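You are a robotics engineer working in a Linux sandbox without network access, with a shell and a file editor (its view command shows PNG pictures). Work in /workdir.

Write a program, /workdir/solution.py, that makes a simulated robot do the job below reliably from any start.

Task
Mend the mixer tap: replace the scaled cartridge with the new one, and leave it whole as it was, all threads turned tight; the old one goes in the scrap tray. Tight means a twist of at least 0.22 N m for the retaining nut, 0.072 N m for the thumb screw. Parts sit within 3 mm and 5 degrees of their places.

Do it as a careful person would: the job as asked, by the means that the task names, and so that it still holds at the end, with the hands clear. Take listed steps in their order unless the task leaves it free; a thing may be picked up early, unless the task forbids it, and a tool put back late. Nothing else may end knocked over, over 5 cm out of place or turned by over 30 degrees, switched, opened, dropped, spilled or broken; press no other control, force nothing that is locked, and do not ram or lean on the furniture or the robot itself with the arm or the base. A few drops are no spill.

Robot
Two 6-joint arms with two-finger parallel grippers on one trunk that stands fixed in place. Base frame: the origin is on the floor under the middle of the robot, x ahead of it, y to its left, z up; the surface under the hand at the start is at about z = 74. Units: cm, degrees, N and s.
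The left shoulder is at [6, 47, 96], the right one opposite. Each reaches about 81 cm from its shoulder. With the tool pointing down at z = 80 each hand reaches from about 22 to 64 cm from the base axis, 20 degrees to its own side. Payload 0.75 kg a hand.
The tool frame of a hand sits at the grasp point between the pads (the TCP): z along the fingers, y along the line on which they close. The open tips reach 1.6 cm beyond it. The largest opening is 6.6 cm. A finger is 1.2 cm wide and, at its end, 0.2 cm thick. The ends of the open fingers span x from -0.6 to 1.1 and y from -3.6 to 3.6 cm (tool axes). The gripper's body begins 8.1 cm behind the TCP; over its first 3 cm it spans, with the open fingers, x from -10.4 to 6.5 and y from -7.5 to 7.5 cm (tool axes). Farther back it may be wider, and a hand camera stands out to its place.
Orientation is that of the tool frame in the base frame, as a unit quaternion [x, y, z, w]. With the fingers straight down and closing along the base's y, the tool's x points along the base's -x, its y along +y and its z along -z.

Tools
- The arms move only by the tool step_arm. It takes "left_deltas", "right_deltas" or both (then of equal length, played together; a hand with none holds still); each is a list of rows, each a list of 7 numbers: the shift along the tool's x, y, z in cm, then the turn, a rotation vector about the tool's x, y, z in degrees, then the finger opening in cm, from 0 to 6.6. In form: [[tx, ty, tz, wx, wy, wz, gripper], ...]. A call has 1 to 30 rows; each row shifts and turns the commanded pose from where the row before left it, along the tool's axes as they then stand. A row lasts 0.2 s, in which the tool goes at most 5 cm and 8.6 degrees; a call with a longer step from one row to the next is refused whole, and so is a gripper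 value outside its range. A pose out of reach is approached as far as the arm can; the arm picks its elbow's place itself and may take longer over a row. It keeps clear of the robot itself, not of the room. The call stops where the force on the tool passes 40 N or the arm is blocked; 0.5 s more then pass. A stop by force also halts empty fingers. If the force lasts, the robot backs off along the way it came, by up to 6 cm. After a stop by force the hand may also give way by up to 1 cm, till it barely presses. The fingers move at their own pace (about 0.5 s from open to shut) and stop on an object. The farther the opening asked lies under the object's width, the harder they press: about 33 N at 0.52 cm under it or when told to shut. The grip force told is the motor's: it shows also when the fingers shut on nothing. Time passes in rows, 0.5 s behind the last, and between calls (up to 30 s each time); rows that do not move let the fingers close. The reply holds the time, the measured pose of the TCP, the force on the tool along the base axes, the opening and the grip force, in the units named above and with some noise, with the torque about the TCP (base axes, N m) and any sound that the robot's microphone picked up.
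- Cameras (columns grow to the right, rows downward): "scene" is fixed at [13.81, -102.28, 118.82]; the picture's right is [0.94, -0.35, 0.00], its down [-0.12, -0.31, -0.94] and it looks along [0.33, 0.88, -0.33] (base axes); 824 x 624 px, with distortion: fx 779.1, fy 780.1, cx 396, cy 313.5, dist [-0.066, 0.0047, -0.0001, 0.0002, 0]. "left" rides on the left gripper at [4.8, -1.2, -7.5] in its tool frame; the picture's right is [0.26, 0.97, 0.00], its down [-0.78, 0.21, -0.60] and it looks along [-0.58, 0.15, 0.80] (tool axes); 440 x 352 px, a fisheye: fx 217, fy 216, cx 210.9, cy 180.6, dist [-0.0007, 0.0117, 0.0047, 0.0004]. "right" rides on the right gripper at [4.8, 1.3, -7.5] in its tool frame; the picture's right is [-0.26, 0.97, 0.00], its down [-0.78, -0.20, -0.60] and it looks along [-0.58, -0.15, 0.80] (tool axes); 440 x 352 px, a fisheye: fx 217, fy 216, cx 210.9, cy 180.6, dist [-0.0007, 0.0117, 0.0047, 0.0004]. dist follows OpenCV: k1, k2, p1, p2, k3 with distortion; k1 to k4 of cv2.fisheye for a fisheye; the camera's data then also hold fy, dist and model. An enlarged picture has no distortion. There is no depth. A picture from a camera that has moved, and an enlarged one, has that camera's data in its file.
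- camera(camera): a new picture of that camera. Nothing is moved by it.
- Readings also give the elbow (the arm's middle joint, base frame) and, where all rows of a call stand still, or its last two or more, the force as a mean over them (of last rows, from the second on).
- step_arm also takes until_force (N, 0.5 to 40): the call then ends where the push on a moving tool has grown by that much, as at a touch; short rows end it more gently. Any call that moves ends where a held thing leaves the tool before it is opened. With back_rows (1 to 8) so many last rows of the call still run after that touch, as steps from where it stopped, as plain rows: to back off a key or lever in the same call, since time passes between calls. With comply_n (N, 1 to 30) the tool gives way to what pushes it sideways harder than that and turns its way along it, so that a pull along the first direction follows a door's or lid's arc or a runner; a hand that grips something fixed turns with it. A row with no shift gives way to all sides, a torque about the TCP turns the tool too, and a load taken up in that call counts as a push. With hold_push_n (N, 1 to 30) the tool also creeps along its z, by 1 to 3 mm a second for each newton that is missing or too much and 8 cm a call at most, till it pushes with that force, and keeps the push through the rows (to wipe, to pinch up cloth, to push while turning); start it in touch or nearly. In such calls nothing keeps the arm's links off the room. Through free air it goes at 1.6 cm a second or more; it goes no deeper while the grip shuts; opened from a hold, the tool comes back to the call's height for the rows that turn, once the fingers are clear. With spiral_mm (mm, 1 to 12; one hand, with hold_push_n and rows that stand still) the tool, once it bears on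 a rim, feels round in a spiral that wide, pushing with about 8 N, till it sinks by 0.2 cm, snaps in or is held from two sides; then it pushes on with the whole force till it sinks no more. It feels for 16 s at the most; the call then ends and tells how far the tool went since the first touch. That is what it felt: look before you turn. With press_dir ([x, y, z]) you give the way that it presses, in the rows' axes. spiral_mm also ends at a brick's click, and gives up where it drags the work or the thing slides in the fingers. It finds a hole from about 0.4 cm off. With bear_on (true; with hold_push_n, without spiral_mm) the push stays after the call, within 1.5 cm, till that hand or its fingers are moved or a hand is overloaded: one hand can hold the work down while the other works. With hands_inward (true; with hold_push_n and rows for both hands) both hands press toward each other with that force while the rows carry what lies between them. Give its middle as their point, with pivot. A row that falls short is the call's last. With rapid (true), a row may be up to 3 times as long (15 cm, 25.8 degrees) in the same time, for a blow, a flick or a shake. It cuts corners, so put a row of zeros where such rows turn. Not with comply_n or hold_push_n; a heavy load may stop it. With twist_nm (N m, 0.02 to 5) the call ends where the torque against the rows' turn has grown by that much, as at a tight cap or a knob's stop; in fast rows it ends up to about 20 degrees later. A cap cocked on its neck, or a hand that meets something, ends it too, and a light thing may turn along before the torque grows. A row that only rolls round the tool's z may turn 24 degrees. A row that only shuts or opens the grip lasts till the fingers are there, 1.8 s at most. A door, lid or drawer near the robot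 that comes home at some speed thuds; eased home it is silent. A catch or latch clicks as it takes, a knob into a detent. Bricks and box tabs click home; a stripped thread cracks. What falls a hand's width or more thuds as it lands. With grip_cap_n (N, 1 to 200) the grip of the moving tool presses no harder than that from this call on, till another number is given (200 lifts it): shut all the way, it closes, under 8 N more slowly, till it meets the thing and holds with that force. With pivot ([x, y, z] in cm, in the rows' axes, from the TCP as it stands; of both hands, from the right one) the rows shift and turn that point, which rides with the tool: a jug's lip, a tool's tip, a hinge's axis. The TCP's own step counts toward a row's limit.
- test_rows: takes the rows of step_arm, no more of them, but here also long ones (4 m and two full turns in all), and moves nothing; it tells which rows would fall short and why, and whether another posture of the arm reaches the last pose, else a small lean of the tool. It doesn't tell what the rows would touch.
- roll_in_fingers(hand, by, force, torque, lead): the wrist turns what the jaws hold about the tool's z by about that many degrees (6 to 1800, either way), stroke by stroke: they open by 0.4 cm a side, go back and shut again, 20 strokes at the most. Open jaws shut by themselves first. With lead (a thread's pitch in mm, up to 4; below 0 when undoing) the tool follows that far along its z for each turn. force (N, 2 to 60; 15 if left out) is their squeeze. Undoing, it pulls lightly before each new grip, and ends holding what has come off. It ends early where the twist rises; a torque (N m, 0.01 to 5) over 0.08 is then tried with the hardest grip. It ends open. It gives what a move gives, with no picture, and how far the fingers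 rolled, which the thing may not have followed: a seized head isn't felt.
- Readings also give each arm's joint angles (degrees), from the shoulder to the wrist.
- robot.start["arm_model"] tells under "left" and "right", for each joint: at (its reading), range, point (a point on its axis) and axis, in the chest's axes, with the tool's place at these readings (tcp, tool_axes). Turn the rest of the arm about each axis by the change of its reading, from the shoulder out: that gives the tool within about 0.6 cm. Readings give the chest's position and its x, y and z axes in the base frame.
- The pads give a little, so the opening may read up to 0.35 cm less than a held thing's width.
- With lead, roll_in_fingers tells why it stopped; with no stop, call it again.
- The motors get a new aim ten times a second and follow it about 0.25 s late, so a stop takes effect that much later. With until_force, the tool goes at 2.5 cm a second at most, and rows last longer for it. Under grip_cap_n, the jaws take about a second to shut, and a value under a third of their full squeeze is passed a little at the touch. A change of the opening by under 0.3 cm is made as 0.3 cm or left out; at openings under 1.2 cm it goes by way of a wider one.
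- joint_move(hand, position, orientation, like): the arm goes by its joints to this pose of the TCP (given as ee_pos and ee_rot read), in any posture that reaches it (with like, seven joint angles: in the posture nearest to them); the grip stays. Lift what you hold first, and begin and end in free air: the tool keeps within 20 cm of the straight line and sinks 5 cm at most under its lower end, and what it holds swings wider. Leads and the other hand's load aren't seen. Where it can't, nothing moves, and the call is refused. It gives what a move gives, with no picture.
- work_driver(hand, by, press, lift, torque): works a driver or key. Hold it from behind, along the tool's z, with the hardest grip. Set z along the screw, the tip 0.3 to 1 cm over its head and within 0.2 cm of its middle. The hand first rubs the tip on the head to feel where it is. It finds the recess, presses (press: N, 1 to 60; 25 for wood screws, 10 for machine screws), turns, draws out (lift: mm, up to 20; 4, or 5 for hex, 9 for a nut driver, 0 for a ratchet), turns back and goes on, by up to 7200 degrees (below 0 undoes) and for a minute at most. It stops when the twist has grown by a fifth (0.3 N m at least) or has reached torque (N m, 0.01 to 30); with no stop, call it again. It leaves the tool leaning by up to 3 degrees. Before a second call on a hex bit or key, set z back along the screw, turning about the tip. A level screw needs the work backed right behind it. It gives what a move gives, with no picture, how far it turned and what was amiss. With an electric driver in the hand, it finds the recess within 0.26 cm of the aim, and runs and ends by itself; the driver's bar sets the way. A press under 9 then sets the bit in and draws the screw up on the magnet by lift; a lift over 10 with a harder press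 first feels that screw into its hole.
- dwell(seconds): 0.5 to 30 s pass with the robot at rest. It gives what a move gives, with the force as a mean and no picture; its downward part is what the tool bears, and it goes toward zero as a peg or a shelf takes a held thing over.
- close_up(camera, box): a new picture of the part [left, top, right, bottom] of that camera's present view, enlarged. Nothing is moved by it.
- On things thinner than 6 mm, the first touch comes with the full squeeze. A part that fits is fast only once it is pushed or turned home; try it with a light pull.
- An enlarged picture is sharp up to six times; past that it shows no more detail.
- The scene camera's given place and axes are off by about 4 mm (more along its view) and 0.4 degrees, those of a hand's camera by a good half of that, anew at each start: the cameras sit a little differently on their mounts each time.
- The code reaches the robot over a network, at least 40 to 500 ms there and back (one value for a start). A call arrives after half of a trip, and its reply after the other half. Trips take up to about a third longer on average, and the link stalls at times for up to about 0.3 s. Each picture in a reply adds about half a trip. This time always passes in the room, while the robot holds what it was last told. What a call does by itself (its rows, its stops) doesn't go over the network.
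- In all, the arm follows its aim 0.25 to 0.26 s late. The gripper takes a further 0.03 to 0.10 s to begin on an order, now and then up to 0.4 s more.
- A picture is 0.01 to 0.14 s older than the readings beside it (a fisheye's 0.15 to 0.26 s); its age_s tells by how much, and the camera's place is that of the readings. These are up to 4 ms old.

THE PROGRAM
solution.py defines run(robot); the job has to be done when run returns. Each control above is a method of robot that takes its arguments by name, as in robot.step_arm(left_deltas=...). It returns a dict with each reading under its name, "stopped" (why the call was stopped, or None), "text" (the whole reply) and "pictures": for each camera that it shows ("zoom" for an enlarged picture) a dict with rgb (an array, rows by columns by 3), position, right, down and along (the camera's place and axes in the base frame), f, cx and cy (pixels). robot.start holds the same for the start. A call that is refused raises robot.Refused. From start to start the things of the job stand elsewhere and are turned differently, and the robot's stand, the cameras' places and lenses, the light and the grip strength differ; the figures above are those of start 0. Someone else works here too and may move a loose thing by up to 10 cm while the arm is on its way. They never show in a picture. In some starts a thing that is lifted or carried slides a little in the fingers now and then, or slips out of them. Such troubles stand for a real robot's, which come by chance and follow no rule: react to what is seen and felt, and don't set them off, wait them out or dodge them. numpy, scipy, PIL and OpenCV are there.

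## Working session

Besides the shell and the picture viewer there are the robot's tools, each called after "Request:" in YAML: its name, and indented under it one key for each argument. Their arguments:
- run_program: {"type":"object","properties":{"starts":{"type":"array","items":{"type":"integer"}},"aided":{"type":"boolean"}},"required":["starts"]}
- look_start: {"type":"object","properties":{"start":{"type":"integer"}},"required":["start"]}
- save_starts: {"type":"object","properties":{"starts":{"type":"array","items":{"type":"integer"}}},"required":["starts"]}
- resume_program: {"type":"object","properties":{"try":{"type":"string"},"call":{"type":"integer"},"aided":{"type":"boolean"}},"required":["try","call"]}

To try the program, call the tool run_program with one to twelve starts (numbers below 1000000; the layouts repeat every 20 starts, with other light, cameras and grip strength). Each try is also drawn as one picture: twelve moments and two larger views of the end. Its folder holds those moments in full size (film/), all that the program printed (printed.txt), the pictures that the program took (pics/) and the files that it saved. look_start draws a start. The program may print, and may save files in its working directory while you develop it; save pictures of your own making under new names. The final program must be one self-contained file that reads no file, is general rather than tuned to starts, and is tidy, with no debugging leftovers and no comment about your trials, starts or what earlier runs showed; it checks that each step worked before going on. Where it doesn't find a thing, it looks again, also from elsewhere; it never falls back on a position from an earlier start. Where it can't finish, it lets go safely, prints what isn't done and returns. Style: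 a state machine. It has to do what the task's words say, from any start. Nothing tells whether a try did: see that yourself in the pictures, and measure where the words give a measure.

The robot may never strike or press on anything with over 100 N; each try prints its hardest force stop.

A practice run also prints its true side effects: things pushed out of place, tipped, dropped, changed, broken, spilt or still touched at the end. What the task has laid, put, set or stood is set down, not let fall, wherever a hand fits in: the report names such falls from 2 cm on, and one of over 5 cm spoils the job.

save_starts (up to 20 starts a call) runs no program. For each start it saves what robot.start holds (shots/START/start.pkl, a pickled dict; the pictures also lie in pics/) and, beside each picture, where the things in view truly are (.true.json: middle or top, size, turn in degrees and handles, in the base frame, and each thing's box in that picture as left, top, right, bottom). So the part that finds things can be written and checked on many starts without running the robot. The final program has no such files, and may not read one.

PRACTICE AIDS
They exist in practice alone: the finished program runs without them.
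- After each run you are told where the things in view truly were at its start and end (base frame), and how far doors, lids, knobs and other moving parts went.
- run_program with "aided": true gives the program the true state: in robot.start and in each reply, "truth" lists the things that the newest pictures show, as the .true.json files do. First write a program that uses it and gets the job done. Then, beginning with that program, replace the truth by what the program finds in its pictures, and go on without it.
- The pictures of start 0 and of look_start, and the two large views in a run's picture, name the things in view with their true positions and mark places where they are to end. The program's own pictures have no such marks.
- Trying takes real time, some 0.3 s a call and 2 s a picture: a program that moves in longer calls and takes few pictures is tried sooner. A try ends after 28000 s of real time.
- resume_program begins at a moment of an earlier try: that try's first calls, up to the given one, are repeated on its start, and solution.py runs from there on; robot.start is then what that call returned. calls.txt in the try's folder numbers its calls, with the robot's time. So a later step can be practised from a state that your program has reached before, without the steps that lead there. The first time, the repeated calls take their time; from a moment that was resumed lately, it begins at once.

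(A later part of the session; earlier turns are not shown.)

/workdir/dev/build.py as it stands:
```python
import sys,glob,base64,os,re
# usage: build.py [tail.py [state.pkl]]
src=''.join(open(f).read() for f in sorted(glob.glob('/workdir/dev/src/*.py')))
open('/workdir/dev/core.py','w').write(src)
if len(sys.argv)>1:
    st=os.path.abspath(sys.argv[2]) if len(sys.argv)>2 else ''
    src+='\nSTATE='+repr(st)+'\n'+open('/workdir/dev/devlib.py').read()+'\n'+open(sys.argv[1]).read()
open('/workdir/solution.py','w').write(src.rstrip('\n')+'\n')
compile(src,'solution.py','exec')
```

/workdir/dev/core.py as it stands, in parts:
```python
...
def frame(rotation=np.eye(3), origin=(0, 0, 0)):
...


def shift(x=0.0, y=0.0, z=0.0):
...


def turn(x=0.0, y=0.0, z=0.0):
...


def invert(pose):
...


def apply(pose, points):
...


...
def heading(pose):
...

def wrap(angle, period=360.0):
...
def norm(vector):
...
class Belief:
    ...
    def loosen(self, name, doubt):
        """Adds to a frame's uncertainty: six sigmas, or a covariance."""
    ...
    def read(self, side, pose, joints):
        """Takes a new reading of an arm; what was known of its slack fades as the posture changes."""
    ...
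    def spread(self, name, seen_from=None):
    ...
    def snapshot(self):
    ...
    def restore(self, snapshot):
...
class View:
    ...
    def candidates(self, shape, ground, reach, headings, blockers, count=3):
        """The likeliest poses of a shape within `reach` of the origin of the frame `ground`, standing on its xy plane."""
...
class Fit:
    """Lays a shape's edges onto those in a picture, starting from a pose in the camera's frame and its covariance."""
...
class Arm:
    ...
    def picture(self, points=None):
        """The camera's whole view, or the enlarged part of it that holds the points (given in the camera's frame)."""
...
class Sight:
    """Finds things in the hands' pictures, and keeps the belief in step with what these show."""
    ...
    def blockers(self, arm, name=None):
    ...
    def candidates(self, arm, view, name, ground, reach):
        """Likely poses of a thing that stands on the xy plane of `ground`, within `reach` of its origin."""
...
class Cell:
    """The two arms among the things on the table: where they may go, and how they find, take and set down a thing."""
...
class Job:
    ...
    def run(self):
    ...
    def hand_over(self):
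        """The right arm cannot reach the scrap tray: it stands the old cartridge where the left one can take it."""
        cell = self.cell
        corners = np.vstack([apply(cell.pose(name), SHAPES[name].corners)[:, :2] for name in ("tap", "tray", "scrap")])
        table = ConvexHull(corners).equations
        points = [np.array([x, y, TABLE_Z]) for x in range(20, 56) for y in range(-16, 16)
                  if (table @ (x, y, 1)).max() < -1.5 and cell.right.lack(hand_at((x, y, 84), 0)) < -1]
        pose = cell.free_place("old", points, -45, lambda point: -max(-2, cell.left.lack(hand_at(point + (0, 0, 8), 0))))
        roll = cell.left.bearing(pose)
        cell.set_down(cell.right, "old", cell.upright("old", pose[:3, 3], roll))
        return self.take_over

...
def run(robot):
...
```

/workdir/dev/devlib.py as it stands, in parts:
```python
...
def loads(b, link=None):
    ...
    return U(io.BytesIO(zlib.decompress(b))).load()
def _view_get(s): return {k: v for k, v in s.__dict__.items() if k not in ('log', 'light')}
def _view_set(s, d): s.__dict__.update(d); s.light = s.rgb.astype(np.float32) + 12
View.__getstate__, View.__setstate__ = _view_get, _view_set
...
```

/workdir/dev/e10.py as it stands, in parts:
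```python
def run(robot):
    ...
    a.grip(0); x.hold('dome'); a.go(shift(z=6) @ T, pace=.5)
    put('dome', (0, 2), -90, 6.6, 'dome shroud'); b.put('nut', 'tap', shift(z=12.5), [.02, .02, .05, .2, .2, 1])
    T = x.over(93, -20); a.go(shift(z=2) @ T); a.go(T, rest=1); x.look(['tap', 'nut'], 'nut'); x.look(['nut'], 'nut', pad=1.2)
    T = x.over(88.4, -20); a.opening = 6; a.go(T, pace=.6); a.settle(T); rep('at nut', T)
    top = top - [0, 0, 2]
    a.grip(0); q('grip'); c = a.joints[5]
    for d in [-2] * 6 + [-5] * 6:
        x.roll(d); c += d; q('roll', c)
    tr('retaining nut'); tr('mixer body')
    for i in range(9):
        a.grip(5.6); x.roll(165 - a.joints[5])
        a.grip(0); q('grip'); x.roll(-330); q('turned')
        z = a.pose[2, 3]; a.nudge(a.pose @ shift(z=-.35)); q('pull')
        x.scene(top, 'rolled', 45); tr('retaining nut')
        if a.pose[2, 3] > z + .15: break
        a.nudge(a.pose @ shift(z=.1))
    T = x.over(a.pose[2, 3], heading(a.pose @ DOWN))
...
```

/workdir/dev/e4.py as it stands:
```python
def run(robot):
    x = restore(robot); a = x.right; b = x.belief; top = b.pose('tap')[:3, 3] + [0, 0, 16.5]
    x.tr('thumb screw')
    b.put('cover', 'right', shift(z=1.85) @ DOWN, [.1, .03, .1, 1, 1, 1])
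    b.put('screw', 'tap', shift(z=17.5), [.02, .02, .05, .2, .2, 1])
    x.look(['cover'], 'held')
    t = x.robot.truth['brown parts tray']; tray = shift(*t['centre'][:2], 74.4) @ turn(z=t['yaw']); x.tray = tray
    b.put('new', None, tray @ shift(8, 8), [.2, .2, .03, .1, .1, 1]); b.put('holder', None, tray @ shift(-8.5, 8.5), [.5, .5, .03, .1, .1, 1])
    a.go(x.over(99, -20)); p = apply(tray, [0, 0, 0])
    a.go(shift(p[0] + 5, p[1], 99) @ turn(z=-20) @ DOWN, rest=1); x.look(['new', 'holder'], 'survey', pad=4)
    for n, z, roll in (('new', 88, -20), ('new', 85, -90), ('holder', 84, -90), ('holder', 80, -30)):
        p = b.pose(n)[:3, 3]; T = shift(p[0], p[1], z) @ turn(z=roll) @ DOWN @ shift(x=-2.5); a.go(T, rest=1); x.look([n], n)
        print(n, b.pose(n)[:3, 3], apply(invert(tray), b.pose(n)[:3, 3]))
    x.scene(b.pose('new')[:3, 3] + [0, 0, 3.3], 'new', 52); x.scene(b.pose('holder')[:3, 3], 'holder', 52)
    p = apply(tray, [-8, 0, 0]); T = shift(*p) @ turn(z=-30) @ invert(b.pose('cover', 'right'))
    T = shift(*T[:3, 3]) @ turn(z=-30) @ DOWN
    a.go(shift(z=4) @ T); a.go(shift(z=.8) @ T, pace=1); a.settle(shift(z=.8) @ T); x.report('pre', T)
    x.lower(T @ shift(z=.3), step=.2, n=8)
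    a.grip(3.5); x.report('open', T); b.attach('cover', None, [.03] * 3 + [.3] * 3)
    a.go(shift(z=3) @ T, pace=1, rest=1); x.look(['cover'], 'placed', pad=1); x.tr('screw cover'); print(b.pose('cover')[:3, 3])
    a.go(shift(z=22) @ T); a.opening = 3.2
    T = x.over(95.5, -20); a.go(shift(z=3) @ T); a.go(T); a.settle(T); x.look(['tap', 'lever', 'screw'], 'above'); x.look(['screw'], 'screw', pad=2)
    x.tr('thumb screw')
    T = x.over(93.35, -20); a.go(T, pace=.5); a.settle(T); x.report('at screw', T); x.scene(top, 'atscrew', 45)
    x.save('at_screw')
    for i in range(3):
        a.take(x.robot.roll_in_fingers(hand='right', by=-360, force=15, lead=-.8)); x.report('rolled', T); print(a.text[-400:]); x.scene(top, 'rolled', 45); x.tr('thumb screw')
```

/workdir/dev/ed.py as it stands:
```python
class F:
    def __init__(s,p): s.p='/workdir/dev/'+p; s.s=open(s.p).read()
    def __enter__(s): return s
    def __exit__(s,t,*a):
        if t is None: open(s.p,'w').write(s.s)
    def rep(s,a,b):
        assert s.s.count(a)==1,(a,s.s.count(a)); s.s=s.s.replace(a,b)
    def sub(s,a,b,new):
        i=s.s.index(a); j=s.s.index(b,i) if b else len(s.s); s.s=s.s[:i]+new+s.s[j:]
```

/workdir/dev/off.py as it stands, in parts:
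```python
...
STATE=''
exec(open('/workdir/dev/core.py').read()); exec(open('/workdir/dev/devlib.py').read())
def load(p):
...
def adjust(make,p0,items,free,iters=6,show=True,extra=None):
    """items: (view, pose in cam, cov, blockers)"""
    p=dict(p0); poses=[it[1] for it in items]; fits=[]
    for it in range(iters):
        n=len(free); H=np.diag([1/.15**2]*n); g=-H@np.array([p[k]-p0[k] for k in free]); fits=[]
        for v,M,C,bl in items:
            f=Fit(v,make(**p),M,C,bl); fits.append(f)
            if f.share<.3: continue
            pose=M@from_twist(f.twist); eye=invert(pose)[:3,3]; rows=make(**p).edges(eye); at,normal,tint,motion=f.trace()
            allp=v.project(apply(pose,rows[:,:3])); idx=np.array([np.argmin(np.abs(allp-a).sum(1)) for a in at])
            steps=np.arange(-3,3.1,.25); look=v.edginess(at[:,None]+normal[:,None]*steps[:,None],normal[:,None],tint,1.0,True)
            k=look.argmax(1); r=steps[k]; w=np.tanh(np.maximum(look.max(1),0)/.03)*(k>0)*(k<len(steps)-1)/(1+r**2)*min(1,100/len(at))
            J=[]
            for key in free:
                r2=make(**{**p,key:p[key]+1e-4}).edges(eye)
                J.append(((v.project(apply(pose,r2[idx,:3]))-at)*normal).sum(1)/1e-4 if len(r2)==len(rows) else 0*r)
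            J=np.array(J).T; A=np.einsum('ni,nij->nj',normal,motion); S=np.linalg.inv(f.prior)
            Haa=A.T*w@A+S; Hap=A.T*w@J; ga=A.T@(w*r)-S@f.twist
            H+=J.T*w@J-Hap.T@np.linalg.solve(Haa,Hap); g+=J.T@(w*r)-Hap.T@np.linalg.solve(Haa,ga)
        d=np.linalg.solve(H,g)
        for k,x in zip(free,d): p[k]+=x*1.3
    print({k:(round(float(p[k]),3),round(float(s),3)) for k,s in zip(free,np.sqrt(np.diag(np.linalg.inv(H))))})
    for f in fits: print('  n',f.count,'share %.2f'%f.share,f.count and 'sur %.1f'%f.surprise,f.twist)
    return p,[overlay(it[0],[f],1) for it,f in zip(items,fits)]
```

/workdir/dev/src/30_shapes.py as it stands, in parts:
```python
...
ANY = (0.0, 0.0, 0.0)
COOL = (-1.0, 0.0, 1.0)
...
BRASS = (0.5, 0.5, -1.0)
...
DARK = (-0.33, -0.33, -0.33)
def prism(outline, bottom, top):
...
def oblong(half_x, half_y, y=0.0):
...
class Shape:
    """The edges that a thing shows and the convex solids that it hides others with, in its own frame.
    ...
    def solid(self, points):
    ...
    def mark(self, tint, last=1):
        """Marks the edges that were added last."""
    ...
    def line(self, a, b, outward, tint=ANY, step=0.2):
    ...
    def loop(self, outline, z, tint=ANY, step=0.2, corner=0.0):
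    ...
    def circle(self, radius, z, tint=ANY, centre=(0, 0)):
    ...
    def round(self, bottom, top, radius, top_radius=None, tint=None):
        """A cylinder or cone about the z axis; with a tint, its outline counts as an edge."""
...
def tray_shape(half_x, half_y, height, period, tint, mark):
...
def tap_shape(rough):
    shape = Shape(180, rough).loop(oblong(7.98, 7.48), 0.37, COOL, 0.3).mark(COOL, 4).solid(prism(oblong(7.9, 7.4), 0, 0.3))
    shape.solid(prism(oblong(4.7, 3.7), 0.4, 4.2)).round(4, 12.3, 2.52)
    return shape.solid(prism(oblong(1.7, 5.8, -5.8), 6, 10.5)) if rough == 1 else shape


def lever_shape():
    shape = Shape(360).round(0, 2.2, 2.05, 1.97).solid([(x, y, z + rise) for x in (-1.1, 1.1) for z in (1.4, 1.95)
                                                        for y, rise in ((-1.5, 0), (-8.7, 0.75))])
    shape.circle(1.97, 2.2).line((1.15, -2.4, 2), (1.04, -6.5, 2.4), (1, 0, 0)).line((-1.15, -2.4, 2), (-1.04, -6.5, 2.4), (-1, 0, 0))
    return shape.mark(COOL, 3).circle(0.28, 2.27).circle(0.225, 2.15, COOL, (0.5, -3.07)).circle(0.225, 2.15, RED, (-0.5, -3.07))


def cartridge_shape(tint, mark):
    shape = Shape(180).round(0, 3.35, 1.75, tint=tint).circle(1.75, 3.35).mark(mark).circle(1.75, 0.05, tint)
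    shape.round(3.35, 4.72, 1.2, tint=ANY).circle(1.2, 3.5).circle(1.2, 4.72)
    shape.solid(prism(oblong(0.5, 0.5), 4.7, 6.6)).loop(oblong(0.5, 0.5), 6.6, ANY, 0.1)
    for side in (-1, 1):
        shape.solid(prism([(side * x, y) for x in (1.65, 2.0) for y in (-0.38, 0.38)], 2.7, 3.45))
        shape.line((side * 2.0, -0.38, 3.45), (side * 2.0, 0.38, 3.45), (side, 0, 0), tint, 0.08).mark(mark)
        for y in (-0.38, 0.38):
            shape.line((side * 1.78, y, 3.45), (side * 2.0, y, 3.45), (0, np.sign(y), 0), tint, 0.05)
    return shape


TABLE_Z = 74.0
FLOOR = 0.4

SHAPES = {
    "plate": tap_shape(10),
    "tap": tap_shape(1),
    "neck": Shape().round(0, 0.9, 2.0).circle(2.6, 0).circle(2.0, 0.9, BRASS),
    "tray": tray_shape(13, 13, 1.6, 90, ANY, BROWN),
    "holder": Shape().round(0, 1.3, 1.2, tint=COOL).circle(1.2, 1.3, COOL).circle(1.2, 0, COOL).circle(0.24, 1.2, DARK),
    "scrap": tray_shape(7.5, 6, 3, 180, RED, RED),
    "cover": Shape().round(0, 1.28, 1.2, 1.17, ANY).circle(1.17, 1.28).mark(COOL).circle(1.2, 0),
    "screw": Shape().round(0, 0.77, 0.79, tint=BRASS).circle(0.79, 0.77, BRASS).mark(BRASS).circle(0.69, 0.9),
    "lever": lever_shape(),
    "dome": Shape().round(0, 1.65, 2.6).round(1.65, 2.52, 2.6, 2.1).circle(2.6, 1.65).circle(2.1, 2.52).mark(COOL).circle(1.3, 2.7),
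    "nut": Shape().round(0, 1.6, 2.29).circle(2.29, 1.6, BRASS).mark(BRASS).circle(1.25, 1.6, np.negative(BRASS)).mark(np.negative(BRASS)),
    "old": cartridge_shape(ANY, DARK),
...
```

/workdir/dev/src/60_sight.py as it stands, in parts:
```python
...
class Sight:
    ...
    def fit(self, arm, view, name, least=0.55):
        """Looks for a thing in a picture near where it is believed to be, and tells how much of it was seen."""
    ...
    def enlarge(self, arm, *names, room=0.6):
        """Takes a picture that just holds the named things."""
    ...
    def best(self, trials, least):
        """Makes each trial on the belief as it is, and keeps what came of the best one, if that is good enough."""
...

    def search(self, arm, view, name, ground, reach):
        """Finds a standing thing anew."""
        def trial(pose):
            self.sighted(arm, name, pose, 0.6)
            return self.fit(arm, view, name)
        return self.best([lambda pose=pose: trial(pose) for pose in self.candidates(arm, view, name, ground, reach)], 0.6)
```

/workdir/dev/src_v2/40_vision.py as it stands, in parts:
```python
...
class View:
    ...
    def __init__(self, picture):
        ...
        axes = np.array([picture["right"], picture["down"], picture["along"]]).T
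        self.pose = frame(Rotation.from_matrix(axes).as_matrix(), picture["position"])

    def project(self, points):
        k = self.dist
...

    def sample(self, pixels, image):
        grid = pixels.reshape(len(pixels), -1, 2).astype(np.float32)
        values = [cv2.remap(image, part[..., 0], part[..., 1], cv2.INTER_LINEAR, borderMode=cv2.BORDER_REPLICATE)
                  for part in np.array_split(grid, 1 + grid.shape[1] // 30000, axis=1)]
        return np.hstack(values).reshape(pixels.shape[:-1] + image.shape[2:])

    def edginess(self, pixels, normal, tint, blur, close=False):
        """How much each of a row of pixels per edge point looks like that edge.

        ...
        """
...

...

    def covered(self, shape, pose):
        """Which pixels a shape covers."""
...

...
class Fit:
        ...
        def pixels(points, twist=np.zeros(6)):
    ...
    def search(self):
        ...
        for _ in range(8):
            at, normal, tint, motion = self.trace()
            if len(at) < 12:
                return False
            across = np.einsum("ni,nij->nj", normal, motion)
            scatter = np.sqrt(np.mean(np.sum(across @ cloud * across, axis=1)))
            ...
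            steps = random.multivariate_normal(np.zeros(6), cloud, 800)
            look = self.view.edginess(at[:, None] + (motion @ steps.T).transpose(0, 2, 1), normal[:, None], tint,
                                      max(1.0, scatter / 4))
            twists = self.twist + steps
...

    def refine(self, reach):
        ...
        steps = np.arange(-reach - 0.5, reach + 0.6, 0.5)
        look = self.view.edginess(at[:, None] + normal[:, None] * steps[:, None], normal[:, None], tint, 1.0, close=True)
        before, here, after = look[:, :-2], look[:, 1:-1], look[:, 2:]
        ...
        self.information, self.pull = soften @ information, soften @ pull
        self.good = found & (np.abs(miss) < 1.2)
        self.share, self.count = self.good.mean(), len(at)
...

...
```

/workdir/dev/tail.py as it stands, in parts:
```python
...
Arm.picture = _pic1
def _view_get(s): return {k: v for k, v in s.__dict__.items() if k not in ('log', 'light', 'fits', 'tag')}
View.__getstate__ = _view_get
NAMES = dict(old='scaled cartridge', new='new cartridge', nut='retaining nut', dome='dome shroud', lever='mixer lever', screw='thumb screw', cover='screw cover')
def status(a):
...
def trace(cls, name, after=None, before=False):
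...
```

```bash
cd /workdir; python3 - <<'E'
exec(open('/workdir/dev/off.py').read())
for s in (1,2,3,5,6,7,8,9,10,11,13,14):
    last={}
    for f in sorted(glob.glob(f'runs/019_start{s}/*.pkl'),key=lambda f:int(os.path.basename(f)[:-4])):
        n=int(os.path.basename(f)[:-4])
        if n>330: break
        d=loads(open(f,'rb').read())
        for k in ('new cartridge','mixer body','scrap tray','brown parts tray'):
            t=d['truth'].get(k)
            if not t: continue
            if k in last and (norm(np.subtract(t['centre'],last[k][1]))>0.5) and (k!='new cartridge' or t['centre'][2]<78): print(s,k,last[k],'->',n,t['centre'],t['yaw'])
            last[k]=(n,t['centre'],t['yaw'])
E
grep -n "fit new\|STATE\|set_down\|mount" runs/019_start6/log.txt | head -40 | cut -c1-110; grep -n "slip\|left the" -r runs/019_start2/calls_log.txt | cut -c1-400
```

```text
6 new cartridge (278, [44.5, -52.3, 77.7], -107.0) -> 281 [39.8, -48.2, 77.7] -103.0
1:[0 0s] == STATE survey ['old', 'nut', 'dome', 'lever', 'screw', 'cover'] 09:12:23
18:[3 11s] == STATE calibrate ['old', 'nut', 'dome', 'lever', 'screw', 'cover'] 09:13:02
48:[16 46s] == STATE survey_trays ['old', 'nut', 'dome', 'lever', 'screw', 'cover'] 09:14:04
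62:[22 60s]    fit new OK n 215 share 0.87 0.87 sur 1.8 [-0.07  0.14  0.04  0.18  0.04 -8.07]
63:[22 60s]    fit new OK n 219 share 0.70 0.70 sur 2.8 [-0.73  1.49  0.01  0.1   0.04 -0.24]
64:[22 60s]    fit new OK n 223 share 0.75 0.76 sur 2.9 [ 0.89  1.5   0.    0.04 -0.09  0.01]
65:[22 60s] == STATE resume ['old', 'nut', 'dome', 'lever', 'screw', 'cover'] 09:15:12
66:[22 60s] == STATE take_off ['old', 'nut', 'dome', 'lever', 'screw', 'cover'] 09:15:12
80:[36 89s] == STATE put_aside ['old', 'nut', 'dome', 'lever', 'screw'] 09:15:45
84:[39 93s]    fit new FAIL n 0 share 0.00 0.00 sur 0.0 [0. 0. 0. 0. 0. 0.]
85:[39 93s] set_down right cover
92:[51 109s] == STATE take_off ['old', 'nut', 'dome', 'lever', 'screw'] 09:16:22
127:[96 184s] == STATE put_aside ['old', 'nut', 'dome', 'lever'] 09:17:56
128:[96 184s] mount right screw holder 1.3 -90 0.0
140:[121 219s] == STATE take_off ['old', 'nut', 'dome', 'lever'] 09:18:47
152:[132 234s] == STATE put_aside ['old', 'nut', 'dome'] 09:19:05
158:[135 239s]    fit new FAIL n 0 share 0.00 0.00 sur 0.0 [0. 0. 0. 0. 0. 0.]
159:[135 239s] set_down right lever
166:[145 253s] == STATE take_off ['old', 'nut', 'dome'] 09:19:40
179:[158 272s] == STATE put_aside ['old', 'nut'] 09:20:05
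186:[161 276s]    fit new OK n 25 share 0.83 0.92 sur 0.6 [ 0.15  0.03  0.    0.03 -0.08 -0.6 ]
187:[161 276s] set_down right dome
194:[173 293s] == STATE take_off ['old', 'nut'] 09:20:36
222:[207 351s] == STATE put_aside ['old'] 09:21:40
227:[211 363s]    fit new OK n 35 share 0.89 0.87 sur 1.7 [-0.01  0.09  0.03 -0.1  -0.09 -0.25]
231:[211 363s] set_down right nut
238:[223 381s] == STATE take_off ['old'] 09:22:21
251:[238 402s] == STATE hand_over [] 09:22:44
252:[238 402s] set_down right old
259:[249 420s] == STATE take_over [] 09:23:11
271:[265 446s] == STATE scrap [] 09:23:40
273:[267 450s] set_down left old
280:[279 467s] == STATE fetch [] 09:24:04
282:[281 471s]    fit new FAIL n 237 share 0.00 0.05 sur 1.9 [-0.14 -0.55  0.01  0.02 -0.02  1.22]
285:[281 471s] == STATE recover [] 09:24:08
287:[288 481s] == STATE resume [] 09:24:17
288:[288 481s] == STATE fetch [] 09:24:17
298:[291 484s]    fit new OK n 241 share 0.78 0.78 sur 1.2 [ 0.14  0.17 -0.02  0.09  0.06 -5.25]
299:[291 484s]    fit new FAIL n 260 share 0.21 0.21 sur 0.4 [-0.16  0.09  0.04  0.02 -0.01  0.53]
300:[291 484s]    fit new FAIL n 259 share 0.35 0.36 sur 0.8 [-0.14  0.24 -0.02 -0.05 -0.19  0.4 ]
146:146 280.1 step_arm {'right_deltas': (8, [-0.51, 3.3, 12.74, -1.15, -3.3, -0.02], 0.0)} -> [45.29, -38.18, 81.92] [1.1, 1.1, 2.2] [0.0, 0.18, -0.02] 0.0 21.6 ['heard: thud', 'stopped in row 6 (right hand): the held thing left the tool; the commanded pose is now the measured one']
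```

```bash
cd /workdir; cat > dev/idx.py <<'E'
exec(open('/workdir/dev/off.py').read())
import re,collections
def index(batch,starts):
    out=[]
    for s in starts:
        cache={}
        for l in open(f'/workdir/runs/{batch}_start{s}/log.txt'):
            m=re.match(r'\[(\d+) (\d+)s\]    fit (\w+) (OK|FAIL) n (\d+) share ([\d. ]+) sur ([\d.]+) \[(.*)\]',l)
            if not m: continue
            n=int(m[1]); name=m[3]; p=f'{batch}_start{s}/{n:03d}.pkl'
            if n not in cache:
                try: d=load(p); cache={n:(d['belief'].parent,d['things'])}
                except AssertionError: continue
            if name not in cache[n][1]: continue
            par=cache[n][0].get(name)
            out.append(dict(p=p,name=name,ctx='hand' if par in('right','left') else 'tap' if par=='tap' else 'free',ok=m[4]=='OK',n=int(m[5]),share=max(map(float,m[6].split()))))
    return out
class FakeArm:
    def __init__(s,d): s.side=d['side']; s.eye=s.side+' eye'; s.width=d['width']
def scene(p):
    d=load(p); S=Sight(d['belief']); S.things=set(d['things']); return d,S,FakeArm(d)
E
cat > /tmp/a.py <<'E'
exec(open('/workdir/dev/idx.py').read())
I=index('019',(1,2,3,5,6,7,8,9,10,11,13,14)); pickle.dump(I,open('/tmp/I019.pk','wb'))
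rng=np.random.default_rng(0)
for name in ('tap','neck','nut','dome','new','old','lever','screw','cover','holder','tray','scrap'):
    sel=[i for i in I if i['name']==name and i['ok'] and i['ctx']!='hand' and i['share']>0.68 and i['n']>45]
    rows=[]
    for i in rng.permutation(sel)[:14]:
        d,S,a=scene(i['p']); b=S.belief
        pose=b.pose(name,a.eye); C=b.spread(name,a.eye)+np.diag([.15,.15,.3,0,0,1])**2
        f=Fit(d['view'],SHAPES[name],pose,C,S.blockers(a,name))
        if f.share>.6: rows.append((f.twist[2],invert(pose)[2,3]-SHAPES[name].corners[:,2].max()*(name!='tap')))
    r=np.array(rows); print(name,len(r),'dz %.2f +- %.2f'%(np.median(r[:,0]),r[:,0].std()),'height %.1f'%r[:,1].mean(),'scale %.4f'%np.median(1+r[:,0]/r[:,1]))
E
time python3 /tmp/a.py
```

```text
tap 14 dz 0.18 +- 0.21 height 29.5 scale 1.0063
neck 14 dz 0.20 +- 0.02 height 16.3 scale 1.0123
nut 14 dz 0.23 +- 0.07 height 11.6 scale 1.0182
dome 14 dz 0.18 +- 0.08 height 11.5 scale 1.0153
new 14 dz -0.11 +- 0.08 height 12.8 scale 0.9932
old 14 dz -0.06 +- 0.06 height 11.1 scale 0.9943
lever 14 dz -0.06 +- 0.10 height 13.7 scale 0.9948
screw 14 dz 0.09 +- 0.11 height 17.4 scale 1.0042
cover 14 dz -0.06 +- 0.08 height 13.2 scale 0.9951
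holder 14 dz -0.03 +- 0.03 height 12.9 scale 0.9973
tray 14 dz -0.77 +- 0.27 height 25.1 scale 0.9685
scrap 8 dz 0.06 +- 0.07 height 22.6 scale 1.0024
real	1m31.994s
user	1m1.040s
sys	0m16.803s
```

```bash
cd /workdir/dev; cp -r src src_v3; cat > /tmp/e.py <<'E'
from ed import F
with F('src/30_shapes.py') as f:
    f.rep('oblong(7.98, 7.48)','oblong(8.0, 7.5)')
    f.rep('circle(1.97, 2.2)','circle(1.96, 2.2)')
    f.sub('def cartridge_shape','TABLE_Z = 74.0','''def cartridge_shape(tint, mark):
    shape = Shape(180).round(0, 3.35, 1.74, tint=tint).circle(1.74, 3.35).mark(mark).circle(1.74, 0.05, tint)
    shape.round(3.35, 4.72, 1.195, tint=ANY).circle(1.195, 3.5).circle(1.195, 4.72)
    shape.solid(prism(oblong(0.5, 0.5), 4.7, 6.6)).loop(oblong(0.5, 0.5), 6.6, ANY, 0.1).loop(oblong(0.5, 0.5), 4.72, ANY, 0.1)
    for side in (-1, 1):
        shape.solid(prism([(side * x, y) for x in (1.65, 2.0) for y in (-0.38, 0.38)], 2.7, 3.45))
        shape.line((side * 2.0, -0.38, 3.45), (side * 2.0, 0.38, 3.45), (side, 0, 0), ANY, 0.05).mark(mark)
        shape.line((side * 1.65, -0.38, 3.45), (side * 1.65, 0.38, 3.45), (-side, 0, 0), ANY, 0.08)
        for y in (-0.38, 0.38):
            shape.line((side * 1.7, y, 3.45), (side * 2.0, y, 3.45), (0, np.sign(y), 0), ANY, 0.05)
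    return shape


''')
    f.rep('circle(2.6, 0).circle(2.0, 0.9, BRASS)','circle(2.63, 0).circle(2.025, 0.9, BRASS)')
    f.rep('tray_shape(13, 13,','tray_shape(12.6, 12.6,')
    f.rep('1.2, 1.17, ANY).circle(1.17, 1.28).mark(COOL).circle(1.2, 0)','1.195, 1.165, ANY).circle(1.165, 1.28).mark(COOL).circle(1.195, 0)')
    f.rep('Shape().round(0, 1.65, 2.6).round(1.65, 2.52, 2.6, 2.1).circle(2.6, 1.65).circle(2.1, 2.52).mark(COOL).circle(1.3, 2.7)',
          'Shape().round(0, 1.65, 2.64).round(1.65, 2.52, 2.64, 2.13).circle(2.64, 1.65).circle(2.13, 2.52).mark(COOL).circle(1.32, 2.7)')
    f.rep('Shape().round(0, 1.6, 2.29).circle(2.29, 1.6, BRASS).mark(BRASS).circle(1.25, 1.6, np.negative(BRASS)).mark(np.negative(BRASS))',
          'Shape().round(0, 1.6, 2.33).circle(2.33, 1.6).mark(BRASS).circle(1.27, 1.6).mark(DARK, inward=True)'.replace(', inward=True',''))
    f.rep('.circle(0.79, 0.77, BRASS).mark(BRASS)','.circle(0.79, 0.77).mark(BRASS)')
with F('src/40_vision.py') as f:
    f.rep('self.good = found & (np.abs(miss) < 1.2)','self.good = found & (np.abs(miss) < max(1.2, 0.025 * self.view.focus[0] / self.pose[2, 3]))')
with F('src/60_sight.py') as f:
    f.rep('''    def search(self, arm''','''    def orient(self, arm, name):
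        """Tries a standing thing at every heading in a new picture, and keeps the one that fits best."""
        def trial(angle):
            self.belief.local[name] = self.belief.local[name] @ turn(z=angle)
            self.belief.loosen(name, [0.05, 0.05, 0, 0, 0, 6])
            return self.fit(arm, view, name)
        view = self.enlarge(arm, name)
        return self.best([lambda angle=angle: trial(angle) for angle in range(0, SHAPES[name].period, 15)], 0.55)

    def search(self, arm''')
E
python3 /tmp/e.py && python3 build.py tail.py && cat > /tmp/a.py <<'E'
exec(open('/workdir/dev/idx.py').read())
import time
I=pickle.load(open('/tmp/I019.pk','rb'))
seen=set()
for i in I:
    if i['name'] in('new','old') and i['ctx']=='free' and i['n']>200 and i['ok'] and i['p'] not in seen and i['share']>.56:
        seen.add(i['p']); name=i['name']
        d,S,a=scene(i['p']); b=S.belief
        if b.pose(name,a.eye)[2,3]>22: continue
        t=d['truth'][dict(new='new cartridge',old='scaled cartridge')[name]]
        S.fit(a,d['view'],name); snap=b.snapshot(); res=[]; t0=time.time()
        for ang in range(0,180,15):
            b.local[name]=b.local[name]@turn(z=ang+7); b.loosen(name,[.05,.05,0,0,0,6]); sh=S.fit(a,d['view'],name,0.2)
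            res.append((sh,wrap(heading(b.pose(name))-t['yaw'],180))); b.restore(snap)
        res.sort(reverse=True); other=[r for r in res if abs(wrap(r[1]-res[0][1],180))>10]
        print(i['p'],name,'best %.2f err %.1f | other %.2f at %.0f'%(*res[0],*other[0]),'%.1fs'%(time.time()-t0),flush=True)
        if len(seen)>26: break
E
time python3 /tmp/a.py
```

```text
tap 14 dz 0.18 +- 0.21 height 29.5 scale 1.0063
neck 14 dz 0.20 +- 0.02 height 16.3 scale 1.0123
nut 14 dz 0.23 +- 0.07 height 11.6 scale 1.0182
dome 14 dz 0.18 +- 0.08 height 11.5 scale 1.0153
new 14 dz -0.11 +- 0.08 height 12.8 scale 0.9932
old 14 dz -0.06 +- 0.06 height 11.1 scale 0.9943
lever 14 dz -0.06 +- 0.10 height 13.7 scale 0.9948
screw 14 dz 0.09 +- 0.11 height 17.4 scale 1.0042
cover 14 dz -0.06 +- 0.08 height 13.2 scale 0.9951
holder 14 dz -0.03 +- 0.03 height 12.9 scale 0.9973
tray 14 dz -0.77 +- 0.27 height 25.1 scale 0.9685
scrap 8 dz 0.06 +- 0.07 height 22.6 scale 1.0024Traceback (most recent call last):
  File "/tmp/e.py", line 1, in <module>
    from ed import F
ModuleNotFoundError: No module named 'ed'

real	1m35.406s
user	1m3.056s
sys	0m16.813s
```

```bash
cd /workdir/dev; export PYTHONPATH=/workdir/dev; python3 /tmp/e.py && python3 build.py tail.py; cat > /tmp/b.py <<'E'
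exec(open('/workdir/dev/idx.py').read())
import time
I=pickle.load(open('/tmp/I019.pk','rb'))
seen=set()
for i in I:
    if i['name'] in('new','old') and i['ctx']=='free' and i['n']>200 and i['ok'] and i['p'] not in seen and i['share']>.56:
        seen.add(i['p']); name=i['name']
        d,S,a=scene(i['p']); b=S.belief
        if b.pose(name,a.eye)[2,3]>22: continue
        t=d['truth'][dict(new='new cartridge',old='scaled cartridge')[name]]
        S.fit(a,d['view'],name); snap=b.snapshot(); res=[]; t0=time.time()
        for ang in range(0,180,15):
            b.local[name]=b.local[name]@turn(z=ang+7); b.loosen(name,[.05,.05,0,0,0,6]); sh=S.fit(a,d['view'],name,0.2)
            res.append((sh,wrap(heading(b.pose(name))-t['yaw'],180))); b.restore(snap)
        res.sort(reverse=True); other=[r for r in res if abs(wrap(r[1]-res[0][1],180))>10]
        print(i['p'],name,'best %.2f err %.1f | other %.2f at %.0f'%(*res[0],*other[0]),'%.1fs'%(time.time()-t0),flush=True)
        if len(seen)>26: break
E
time OMP_NUM_THREADS=1 python3 /tmp/b.py
```

```text
Traceback (most recent call last):
  File "/tmp/b.py", line 1, in <module>
    exec(open('/workdir/dev/idx.py').read())
    ~~~~^^^^^^^^^^^^^^^^^^^^^^^^^^^^^^^^^^^^
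  File "<string>", line 1, in <module>
  File "<string>", line 3, in <module>
  File "<string>", line 8, in <module>
ModuleNotFoundError: No module named 'cv2'

real	0m0.398s
user	0m0.173s
sys	0m0.043s
```

```bash
cd /workdir/dev; grep -c "def orient" core.py; time OMP_NUM_THREADS=1 python3 /tmp/b.py
```

```text
1
019_start1/253.pkl old best 0.81 err 1.4 | other 0.63 at -89 27.6s
019_start1/258.pkl old best 0.83 err 1.5 | other 0.70 at -89 27.6s
019_start1/286.pkl old best 0.87 err 1.8 | other 0.68 at -87 27.6s
019_start1/289.pkl new best 0.85 err 1.5 | other 0.59 at -89 27.6s
019_start3/252.pkl old best 0.83 err 0.7 | other 0.67 at -90 30.5s
019_start3/257.pkl old best 0.84 err 0.7 | other 0.62 at -87 31.2s
019_start3/259.pkl old best 0.84 err 0.7 | other 0.67 at -88 39.7s
019_start3/287.pkl old best 0.88 err 0.5 | other 0.70 at -89 37.9s
019_start3/303.pkl new best 0.84 err 0.8 | other 0.65 at -89 32.8s
019_start5/257.pkl old best 0.84 err 0.4 | other 0.68 at 88 29.0s
019_start5/262.pkl old best 0.86 err 0.2 | other 0.68 at 90 31.2s
019_start5/286.pkl old best 0.88 err 0.3 | other 0.74 at -89 34.9s
019_start5/289.pkl new best 0.83 err 0.0 | other 0.66 at -90 32.0s
019_start6/249.pkl old best 0.82 err 1.8 | other 0.67 at -90 36.9s
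019_start6/254.pkl old best 0.85 err 2.1 | other 0.69 at -87 35.6s
019_start6/278.pkl old best 0.89 err 1.3 | other 0.75 at -88 36.2s
Still running in the background as job /tmp/bash_jobs.1000/27cc86c49c8d (pid 4609).
```

```bash
kill -- -$(cat /tmp/bash_jobs.1000/27cc86c49c8d/pid); cd /workdir/dev; cat > /tmp/p.py <<'E'
exec(open('/workdir/dev/idx.py').read())
import cProfile,pstats
d,S,a=scene('019_start3/303.pkl'); b=S.belief
def go():
    for k in range(3):
        snap=b.snapshot(); b.loosen('new',[.05,.05,0,0,0,6]); S.fit(a,d['view'],'new',0.2); b.restore(snap)
cProfile.run('go()','/tmp/prof'); pstats.Stats('/tmp/prof').sort_stats('tottime').print_stats(12)
d,S,a=scene('019_start6/344.pkl'); b=S.belief
def go(): S.candidates(a,d['view'],'nut',shift(35,-40,74.4),22); S.candidates(a,d['view'],'old',shift(35,-40,74.4),22)
cProfile.run('go()','/tmp/prof'); pstats.Stats('/tmp/prof').sort_stats('tottime').print_stats(8)
E
OMP_NUM_THREADS=1 python3 /tmp/p.py | grep -v "^$" | cut -c1-140
```

```text
Sun Dec 27 10:28:34 2026    /tmp/prof
         156065 function calls (145653 primitive calls) in 8.191 seconds
   Ordered by: internal time
   List reduced from 252 to 12 due to restriction <12>
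   ncalls  tottime  percall  cumtime  percall filename:lineno(function)
       51    1.589    0.031    6.087    0.119 <string>:433(edginess)
     5016    1.467    0.000    1.467    0.000 {method 'reduce' of 'numpy.ufunc' objects}
      153    0.808    0.005    0.808    0.005 {remap}
        6    0.759    0.126    7.343    1.224 <string>:533(search)
      153    0.413    0.003    1.354    0.009 <string>:441(<genexpr>)
      684    0.375    0.001    0.536    0.001 <string>:311(hides)
       51    0.321    0.006    0.321    0.006 {GaussianBlur}
      627    0.171    0.000    0.171    0.000 {method 'astype' of 'numpy.ndarray' objects}
      570    0.051    0.000    0.120    0.000 <string>:413(project)
Sun Dec 27 10:28:53 2026    /tmp/prof
         28104 function calls (22532 primitive calls) in 18.996 seconds
   Ordered by: internal time
   List reduced from 180 to 8 due to restriction <8>
   ncalls  tottime  percall  cumtime  percall filename:lineno(function)
       38    6.775    0.178   11.225    0.295 <string>:413(project)
      442    2.288    0.005    2.288    0.005 {method 'reduce' of 'numpy.ufunc' objects}
      219    2.274    0.010    2.274    0.010 <string>:35(apply)
        2    1.495    0.748   18.903    9.452 <string>:448(candidates)
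       38    1.109    0.029    1.109    0.029 {remap}
       57    0.945    0.017   16.102    0.282 <string>:461(<genexpr>)
```

```bash
cd /workdir/dev; python3 - <<'E'
from ed import F
with F('src/40_vision.py') as f:
    f.rep('''        self.pose = frame(Rotation.from_matrix(axes).as_matrix(), picture["position"])
''','''        self.pose = frame(Rotation.from_matrix(axes).as_matrix(), picture["position"])
        self.blurred = {}
''')
    f.sub('    def edginess','    def covered','''    def slopes(self, blur):
        """The picture, blurred by about so many pixels, and its slopes to the right and downward."""
        blur = 1.3 ** round(np.log(blur) / np.log(1.3))
        if blur not in self.blurred:
            smooth = cv2.GaussianBlur(self.light, (0, 0), blur)
            self.blurred[blur] = smooth, *(cv2.Sobel(smooth, -1, x, 1 - x, ksize=1, scale=blur / 2) for x in (1, 0))
        return self.blurred[blur]

    def edginess(self, pixels, normal, tint, blur, close=False):
        """How much each of a row of pixels per edge point looks like that edge.

        Slopes count against the brightness at each pixel, or for a `close` row against its mean, which is exacter.
        """
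        level, by_x, by_y = (self.sample(pixels, image) for image in self.slopes(blur))
        level = level.mean(axis=1, keepdims=True) if close else level
        nx, ny = normal.T[:, :, None, None].astype(np.float32)
        across, along = (by_x * nx + by_y * ny) / level, (by_y * nx - by_x * ny) / level
        tinted = -np.einsum("npc,nc->np", across, tint) - np.abs(np.einsum("npc,nc->np", along, tint))
        plain = np.subtract(*(np.sqrt(np.einsum("npc,npc->np", slope, slope)) for slope in (across, along))) / 1.7
        return np.where(tint.any(axis=1)[:, None], tinted, plain)

    def candidates(self, shape, ground, reach, headings, blockers, count=3):
        """The likeliest poses of a shape within `reach` of the origin of the frame `ground`, standing on its xy plane."""
        marks = np.vstack(shape.marks)
        marks = marks[::max(1, len(marks) // 40)]
        size = np.linalg.norm(marks[:, :2], axis=1).max()
        step = float(np.clip(size / 10, 0.15, 0.8))
        shades = np.log(self.slopes(1.0)[0])
        for other, pose in blockers:
            shades[self.covered(other, pose)] = np.nan
        shades[[0, -1]] = shades[:, [0, -1]] = np.nan
        rim = int(size / step) + 3
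        ticks = step * np.arange(-int(reach / step) - rim, int(reach / step) + rim + 1)
        grid = np.stack(np.meshgrid(ticks, ticks, marks[:, 2].mean(), indexing="ij"), axis=-1)[:, :, 0]
        plan = self.sample(self.project(apply(ground, grid)), shades)
        plans = {tuple(tint): plan @ np.float32(tint / 0.2) for tint in np.unique(marks[:, 9:], axis=0)}
        spots = grid[rim:-rim, rim:-rim, :2]
        scores = np.zeros((len(headings), *spots.shape[:2]), np.float32)
        for score, angle in zip(scores, headings):
            sides = (apply(turn(z=angle), marks[:, :3] + side * step * marks[:, 6:9]) for side in (-1, 1))
            for tint, *cells in zip(marks[:, 9:], *(np.round(side[:, :2] / step).astype(int) + rim for side in sides)):
                inner, outer = (plans[tuple(tint)][i:i + len(spots), j:j + len(spots)] for i, j in cells)
                score += cv2.patchNaNs(np.tanh(inner - outer), 0) / len(marks)
        scores[:, np.linalg.norm(spots, axis=-1) > reach] = 0
        poses = []
        for _ in range(count):
            angle, *spot = best = np.unravel_index(scores.argmax(), scores.shape)
            if scores[best] > 0.2:
                poses.append(shift(*spots[tuple(spot)]) @ turn(z=headings[angle]))
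            scores[:, np.linalg.norm(spots - spots[tuple(spot)], axis=-1) < 6 * step] = 0
        return poses

''')
    f.sub('    def sample(self','    def slopes','''    def sample(self, pixels, image):
        return cv2.remap(image, pixels.astype(np.float32), None, cv2.INTER_LINEAR, borderMode=cv2.BORDER_REPLICATE)

''')
    f.rep('''            at, normal, tint, motion = self.trace()
            if len(at) < 12:
                return False
''','''            points = self.trace()
            at, normal, tint, motion = (part[::1 + len(part) // 120] for part in points)
            if len(at) < 12:
                return False
''')
    f.rep('''            look = self.view.edginess(at[:, None] + (motion @ steps.T).transpose(0, 2, 1), normal[:, None], tint,
                                      max(1.0, scatter / 4))''','''            look = self.view.edginess(at[:, None] + steps @ motion.transpose(0, 2, 1), normal, tint, max(1.0, scatter / 4))''')
    f.rep('steps[:, None], normal[:, None], tint, 1.0','steps[:, None], normal, tint, 1.0')
    f.rep('''            points = self.trace()
            at, normal, tint, motion = (part[::1 + len(part) // 120] for part in points)''','''            at, normal, tint, motion = (part[::1 + len(part) // 120] for part in self.trace())''')
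with F('devlib.py') as f:
    f.rep("s.light = s.rgb.astype(np.float32) + 12","s.light = s.rgb.astype(np.float32) + 12; s.blurred = {}")
    f.rep("('log', 'light')","('log', 'light', 'blurred')")
with F('tail.py') as f: f.rep("('log', 'light', 'fits', 'tag')","('log', 'light', 'fits', 'tag', 'blurred')")
with F('off.py') as f: f.rep("steps[:,None],normal[:,None],tint","steps[:,None],normal,tint")
E
python3 build.py tail.py; OMP_NUM_THREADS=1 python3 /tmp/p.py | grep -v "^$" | cut -c1-140
```

```text
Sun Dec 27 10:29:31 2026    /tmp/prof
         150575 function calls (140163 primitive calls) in 2.503 seconds
   Ordered by: internal time
   List reduced from 246 to 12 due to restriction <12>
   ncalls  tottime  percall  cumtime  percall filename:lineno(function)
      153    0.445    0.003    0.445    0.003 {remap}
      684    0.342    0.001    0.493    0.001 <string>:311(hides)
      261    0.236    0.001    0.236    0.001 {built-in method numpy._core._multiarray_umath.c_einsum}
        6    0.226    0.038    1.914    0.319 <string>:544(search)
       51    0.207    0.004    1.029    0.020 <string>:439(edginess)
     4812    0.171    0.000    0.171    0.000 {method 'reduce' of 'numpy.ufunc' objects}
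      570    0.049    0.000    0.110    0.000 <string>:414(project)
      678    0.047    0.000    0.047    0.000 {method 'astype' of 'numpy.ndarray' objects}
     1737    0.046    0.000    0.047    0.000 <string>:35(apply)
     1167    0.041    0.000    0.041    0.000 {Rodrigues}
       57    0.037    0.001    0.941    0.017 <string>:524(trace)
        4    0.032    0.008    0.032    0.008 {GaussianBlur}
Sun Dec 27 10:29:32 2026    /tmp/prof
         33019 function calls (27447 primitive calls) in 0.582 seconds
   Ordered by: internal time
   List reduced from 168 to 8 due to restriction <8>
   ncalls  tottime  percall  cumtime  percall filename:lineno(function)
        2    0.353    0.177    0.503    0.252 <string>:452(candidates)
      787    0.027    0.000    0.027    0.000 {patchNaNs}
      374    0.025    0.000    0.025    0.000 {method 'reduce' of 'numpy.ufunc' objects}
     2361    0.025    0.000    0.026    0.000 <string>:472(<genexpr>)
        2    0.015    0.007    0.023    0.012 <string>:414(project)
      183    0.008    0.000    0.008    0.000 <string>:35(apply)
        2    0.008    0.004    0.014    0.007 <string>:311(hides)
```

```bash
cd /workdir/dev; cat > reg_search.py <<'E'
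exec(open('/workdir/dev/idx.py').read())
import sys,time
NAMES = dict(old='scaled cartridge', new='new cartridge', nut='retaining nut', dome='dome shroud', lever='mixer lever', cover='screw cover',tray='brown parts tray',scrap='scrap tray')
t0=time.time()
if sys.argv[1]=='a':
  for s in range(20):
    st=pickle.load(open(f'/workdir/shots/{s}/start.pkl','rb'))
    class R: start=st
    c=Cell(R); S=c.sight; T={t['name']:t for f in glob.glob(f'/workdir/shots/{s}/pics/*.true.json') for t in json.load(open(f))} if (json:=__import__('json')) else 0
    out=[]
    for name,arm,g,tn in (('plate',c.right,shift(40,-10,74),'screw cover'),('tray',c.right,shift(40,-42,74),'brown parts tray'),('scrap',c.left,shift(38,20,74),'scrap tray')):
        ok=S.search(arm,arm.lens,name,g,23)
        out.append(f"{name} {'%.1f'%norm(c.pose(name)[:2,3]-T[tn]['centre'][:2]) if ok and tn in T else ok}")
    print(s,*out,'%.0f'%(time.time()-t0),flush=True)
else:
  for f in sorted(glob.glob('/workdir/runs/019_start*/*_holder.jpg')):
    p=f.split('runs/')[1][:-11]+'.pkl'; d,S,a=scene(p); b=S.belief
    if 'tray' not in S.things or b.pose('tray',a.eye)[2,3]<22: continue
    tr=b.pose('tray'); off=tr[:2,3]-d['truth'][NAMES['tray']]['centre'][:2]; out=[]
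    names=[n for n in ('new','nut','dome','lever','cover') if NAMES[n] in d['truth'] and d['truth'][NAMES[n]]['centre'][2]<79]
    S.things-=set(names)
    for n in names:
        log=[]; f0=S.fit
        S.fit=lambda *x: (log.append(f0(*x,0.0)),log[-1])[1]
        ok=S.search(a,d['view'],n,tr@shift(z=FLOOR),17); del S.fit
        c=apply(b.pose(n),[0,-3.3*(n=='lever'),0])[:2]
        out.append(f"{n} {'%.1f'%norm(c-off-d['truth'][NAMES[n]]['centre'][:2]) if ok else 'NO'} {np.round(log,2)}")
    print(p,*out,flush=True)
E
(OMP_NUM_THREADS=1 python3 reg_search.py a > /tmp/ra.txt 2>&1 &  OMP_NUM_THREADS=1 python3 reg_search.py b > /tmp/rb.txt 2>&1; wait); cat /tmp/ra.txt /tmp/rb.txt
```

```text
Traceback (most recent call last):
  File "/workdir/dev/reg_search.py", line 9, in <module>
    c=Cell(R); S=c.sight; T={t['name']:t for f in glob.glob(f'/workdir/shots/{s}/pics/*.true.json') for t in json.load(open(f))} if (json:=__import__('json')) else 0
                             ~^^^^^^^^
TypeError: string indices must be integers, not 'str'
019_start1/022.pkl new 1.0 [0.72 0.69 0.61]
019_start10/022.pkl new 0.3 [0.63 0.68 0.66]
019_start11/022.pkl new 0.2 [0.58 0.78 0.69]
019_start13/022.pkl new 0.4 [0.62 0.67 0.68]
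019_start14/022.pkl new 0.4 [0.85 0.58 0.57]
019_start2/022.pkl new 0.1 [0.87 0.59 0.62]
019_start3/022.pkl new 0.1 [0.64 0.64 0.68]
019_start3/301.pkl new 0.2 [0.63 0.3  0.63] nut 0.1 [1.   0.29 0.26] dome 0.1 [0.71 0.26] lever 0.1 [0.8  0.32] cover 0.1 [0.8]
019_start5/022.pkl new 0.3 [0.61 0.64 0.64]
019_start6/022.pkl new 0.1 [0.86 0.61 0.62]
019_start6/291.pkl new 0.3 [0.77 0.27 0.37] nut 0.1 [0.98 0.35 0.46] dome 0.2 [0.84 0.42] lever 0.1 [0.84 0.33] cover 0.1 [0.71]
019_start6/338.pkl nut 0.1 [1.   0.33 1.  ] dome 0.2 [0.87 0.37 0.17] lever 0.1 [0.87 0.25] cover 0.1 [0.72 0.  ]
019_start6/340.pkl nut 0.1 [1. 1. 1.] dome 0.2 [0.86 0.31 0.86] lever NO [0.46 0.27] cover 0.1 [0.76]
019_start6/342.pkl nut 0.1 [1.   0.29 1.  ] dome 0.2 [0.88 0.38] lever 0.1 [0.75 0.26] cover 0.2 [0.81 0.  ]
019_start6/359.pkl nut 0.1 [0.99 0.36 0.99] dome 0.3 [0.86 0.28 0.15] lever 0.2 [0.87 0.24] cover 0.0 [0.68]
019_start7/022.pkl new 0.1 [0.86 0.61 0.62]
019_start8/022.pkl new 0.3 [0.61 0.8  0.63]
019_start9/022.pkl new 0.2 [0.64 0.65 0.68]
```

```bash
cd /workdir/dev; head -c 300 ../shots/0/pics/000_left.true.json; echo; python3 mont.py /tmp/m.jpg 4 380 ../runs/019_start1/{253,258,286}_*.jpg ../runs/019_start6/{251,254}_*.jpg $(ls ../runs/019_start14/*_old.jpg | tail -12 | sed -n '1p;4p;7p')
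```

```text
{"time_s": 0.0, "things": [{"name": "mixer body", "centre": [39.0, -11.0, 80.7], "size": [16.0, 18.9, 13.4], "yaw": -146.0, "tilt": 0, "foot_top_z": [74.0, 87.4], "box": [39, 43, 149, 137]}, {"name": "new cartridge", "centre": [55.6, -55.8, 77.7], "size": [4.0, 3.5, 6.6], "yaw": -88.0, "tilt": 0, "f[ WARN:0@0.076] global loadsave.cpp:275 findDecoder imread_('../runs/019_start6/251_*.jpg'): can't open/read file: check file path/integrity
Traceback (most recent call last):
  File "/workdir/dev/mont.py", line 5, in <module>
    im=cv2.imread(f); k=size/max(im.shape[:2]); im=cv2.resize(im,None,fx=k,fy=k,interpolation=cv2.INTER_AREA if k<1 else cv2.INTER_CUBIC)
                                 ^^^^^^^^
AttributeError: 'NoneType' object has no attribute 'shape'
```

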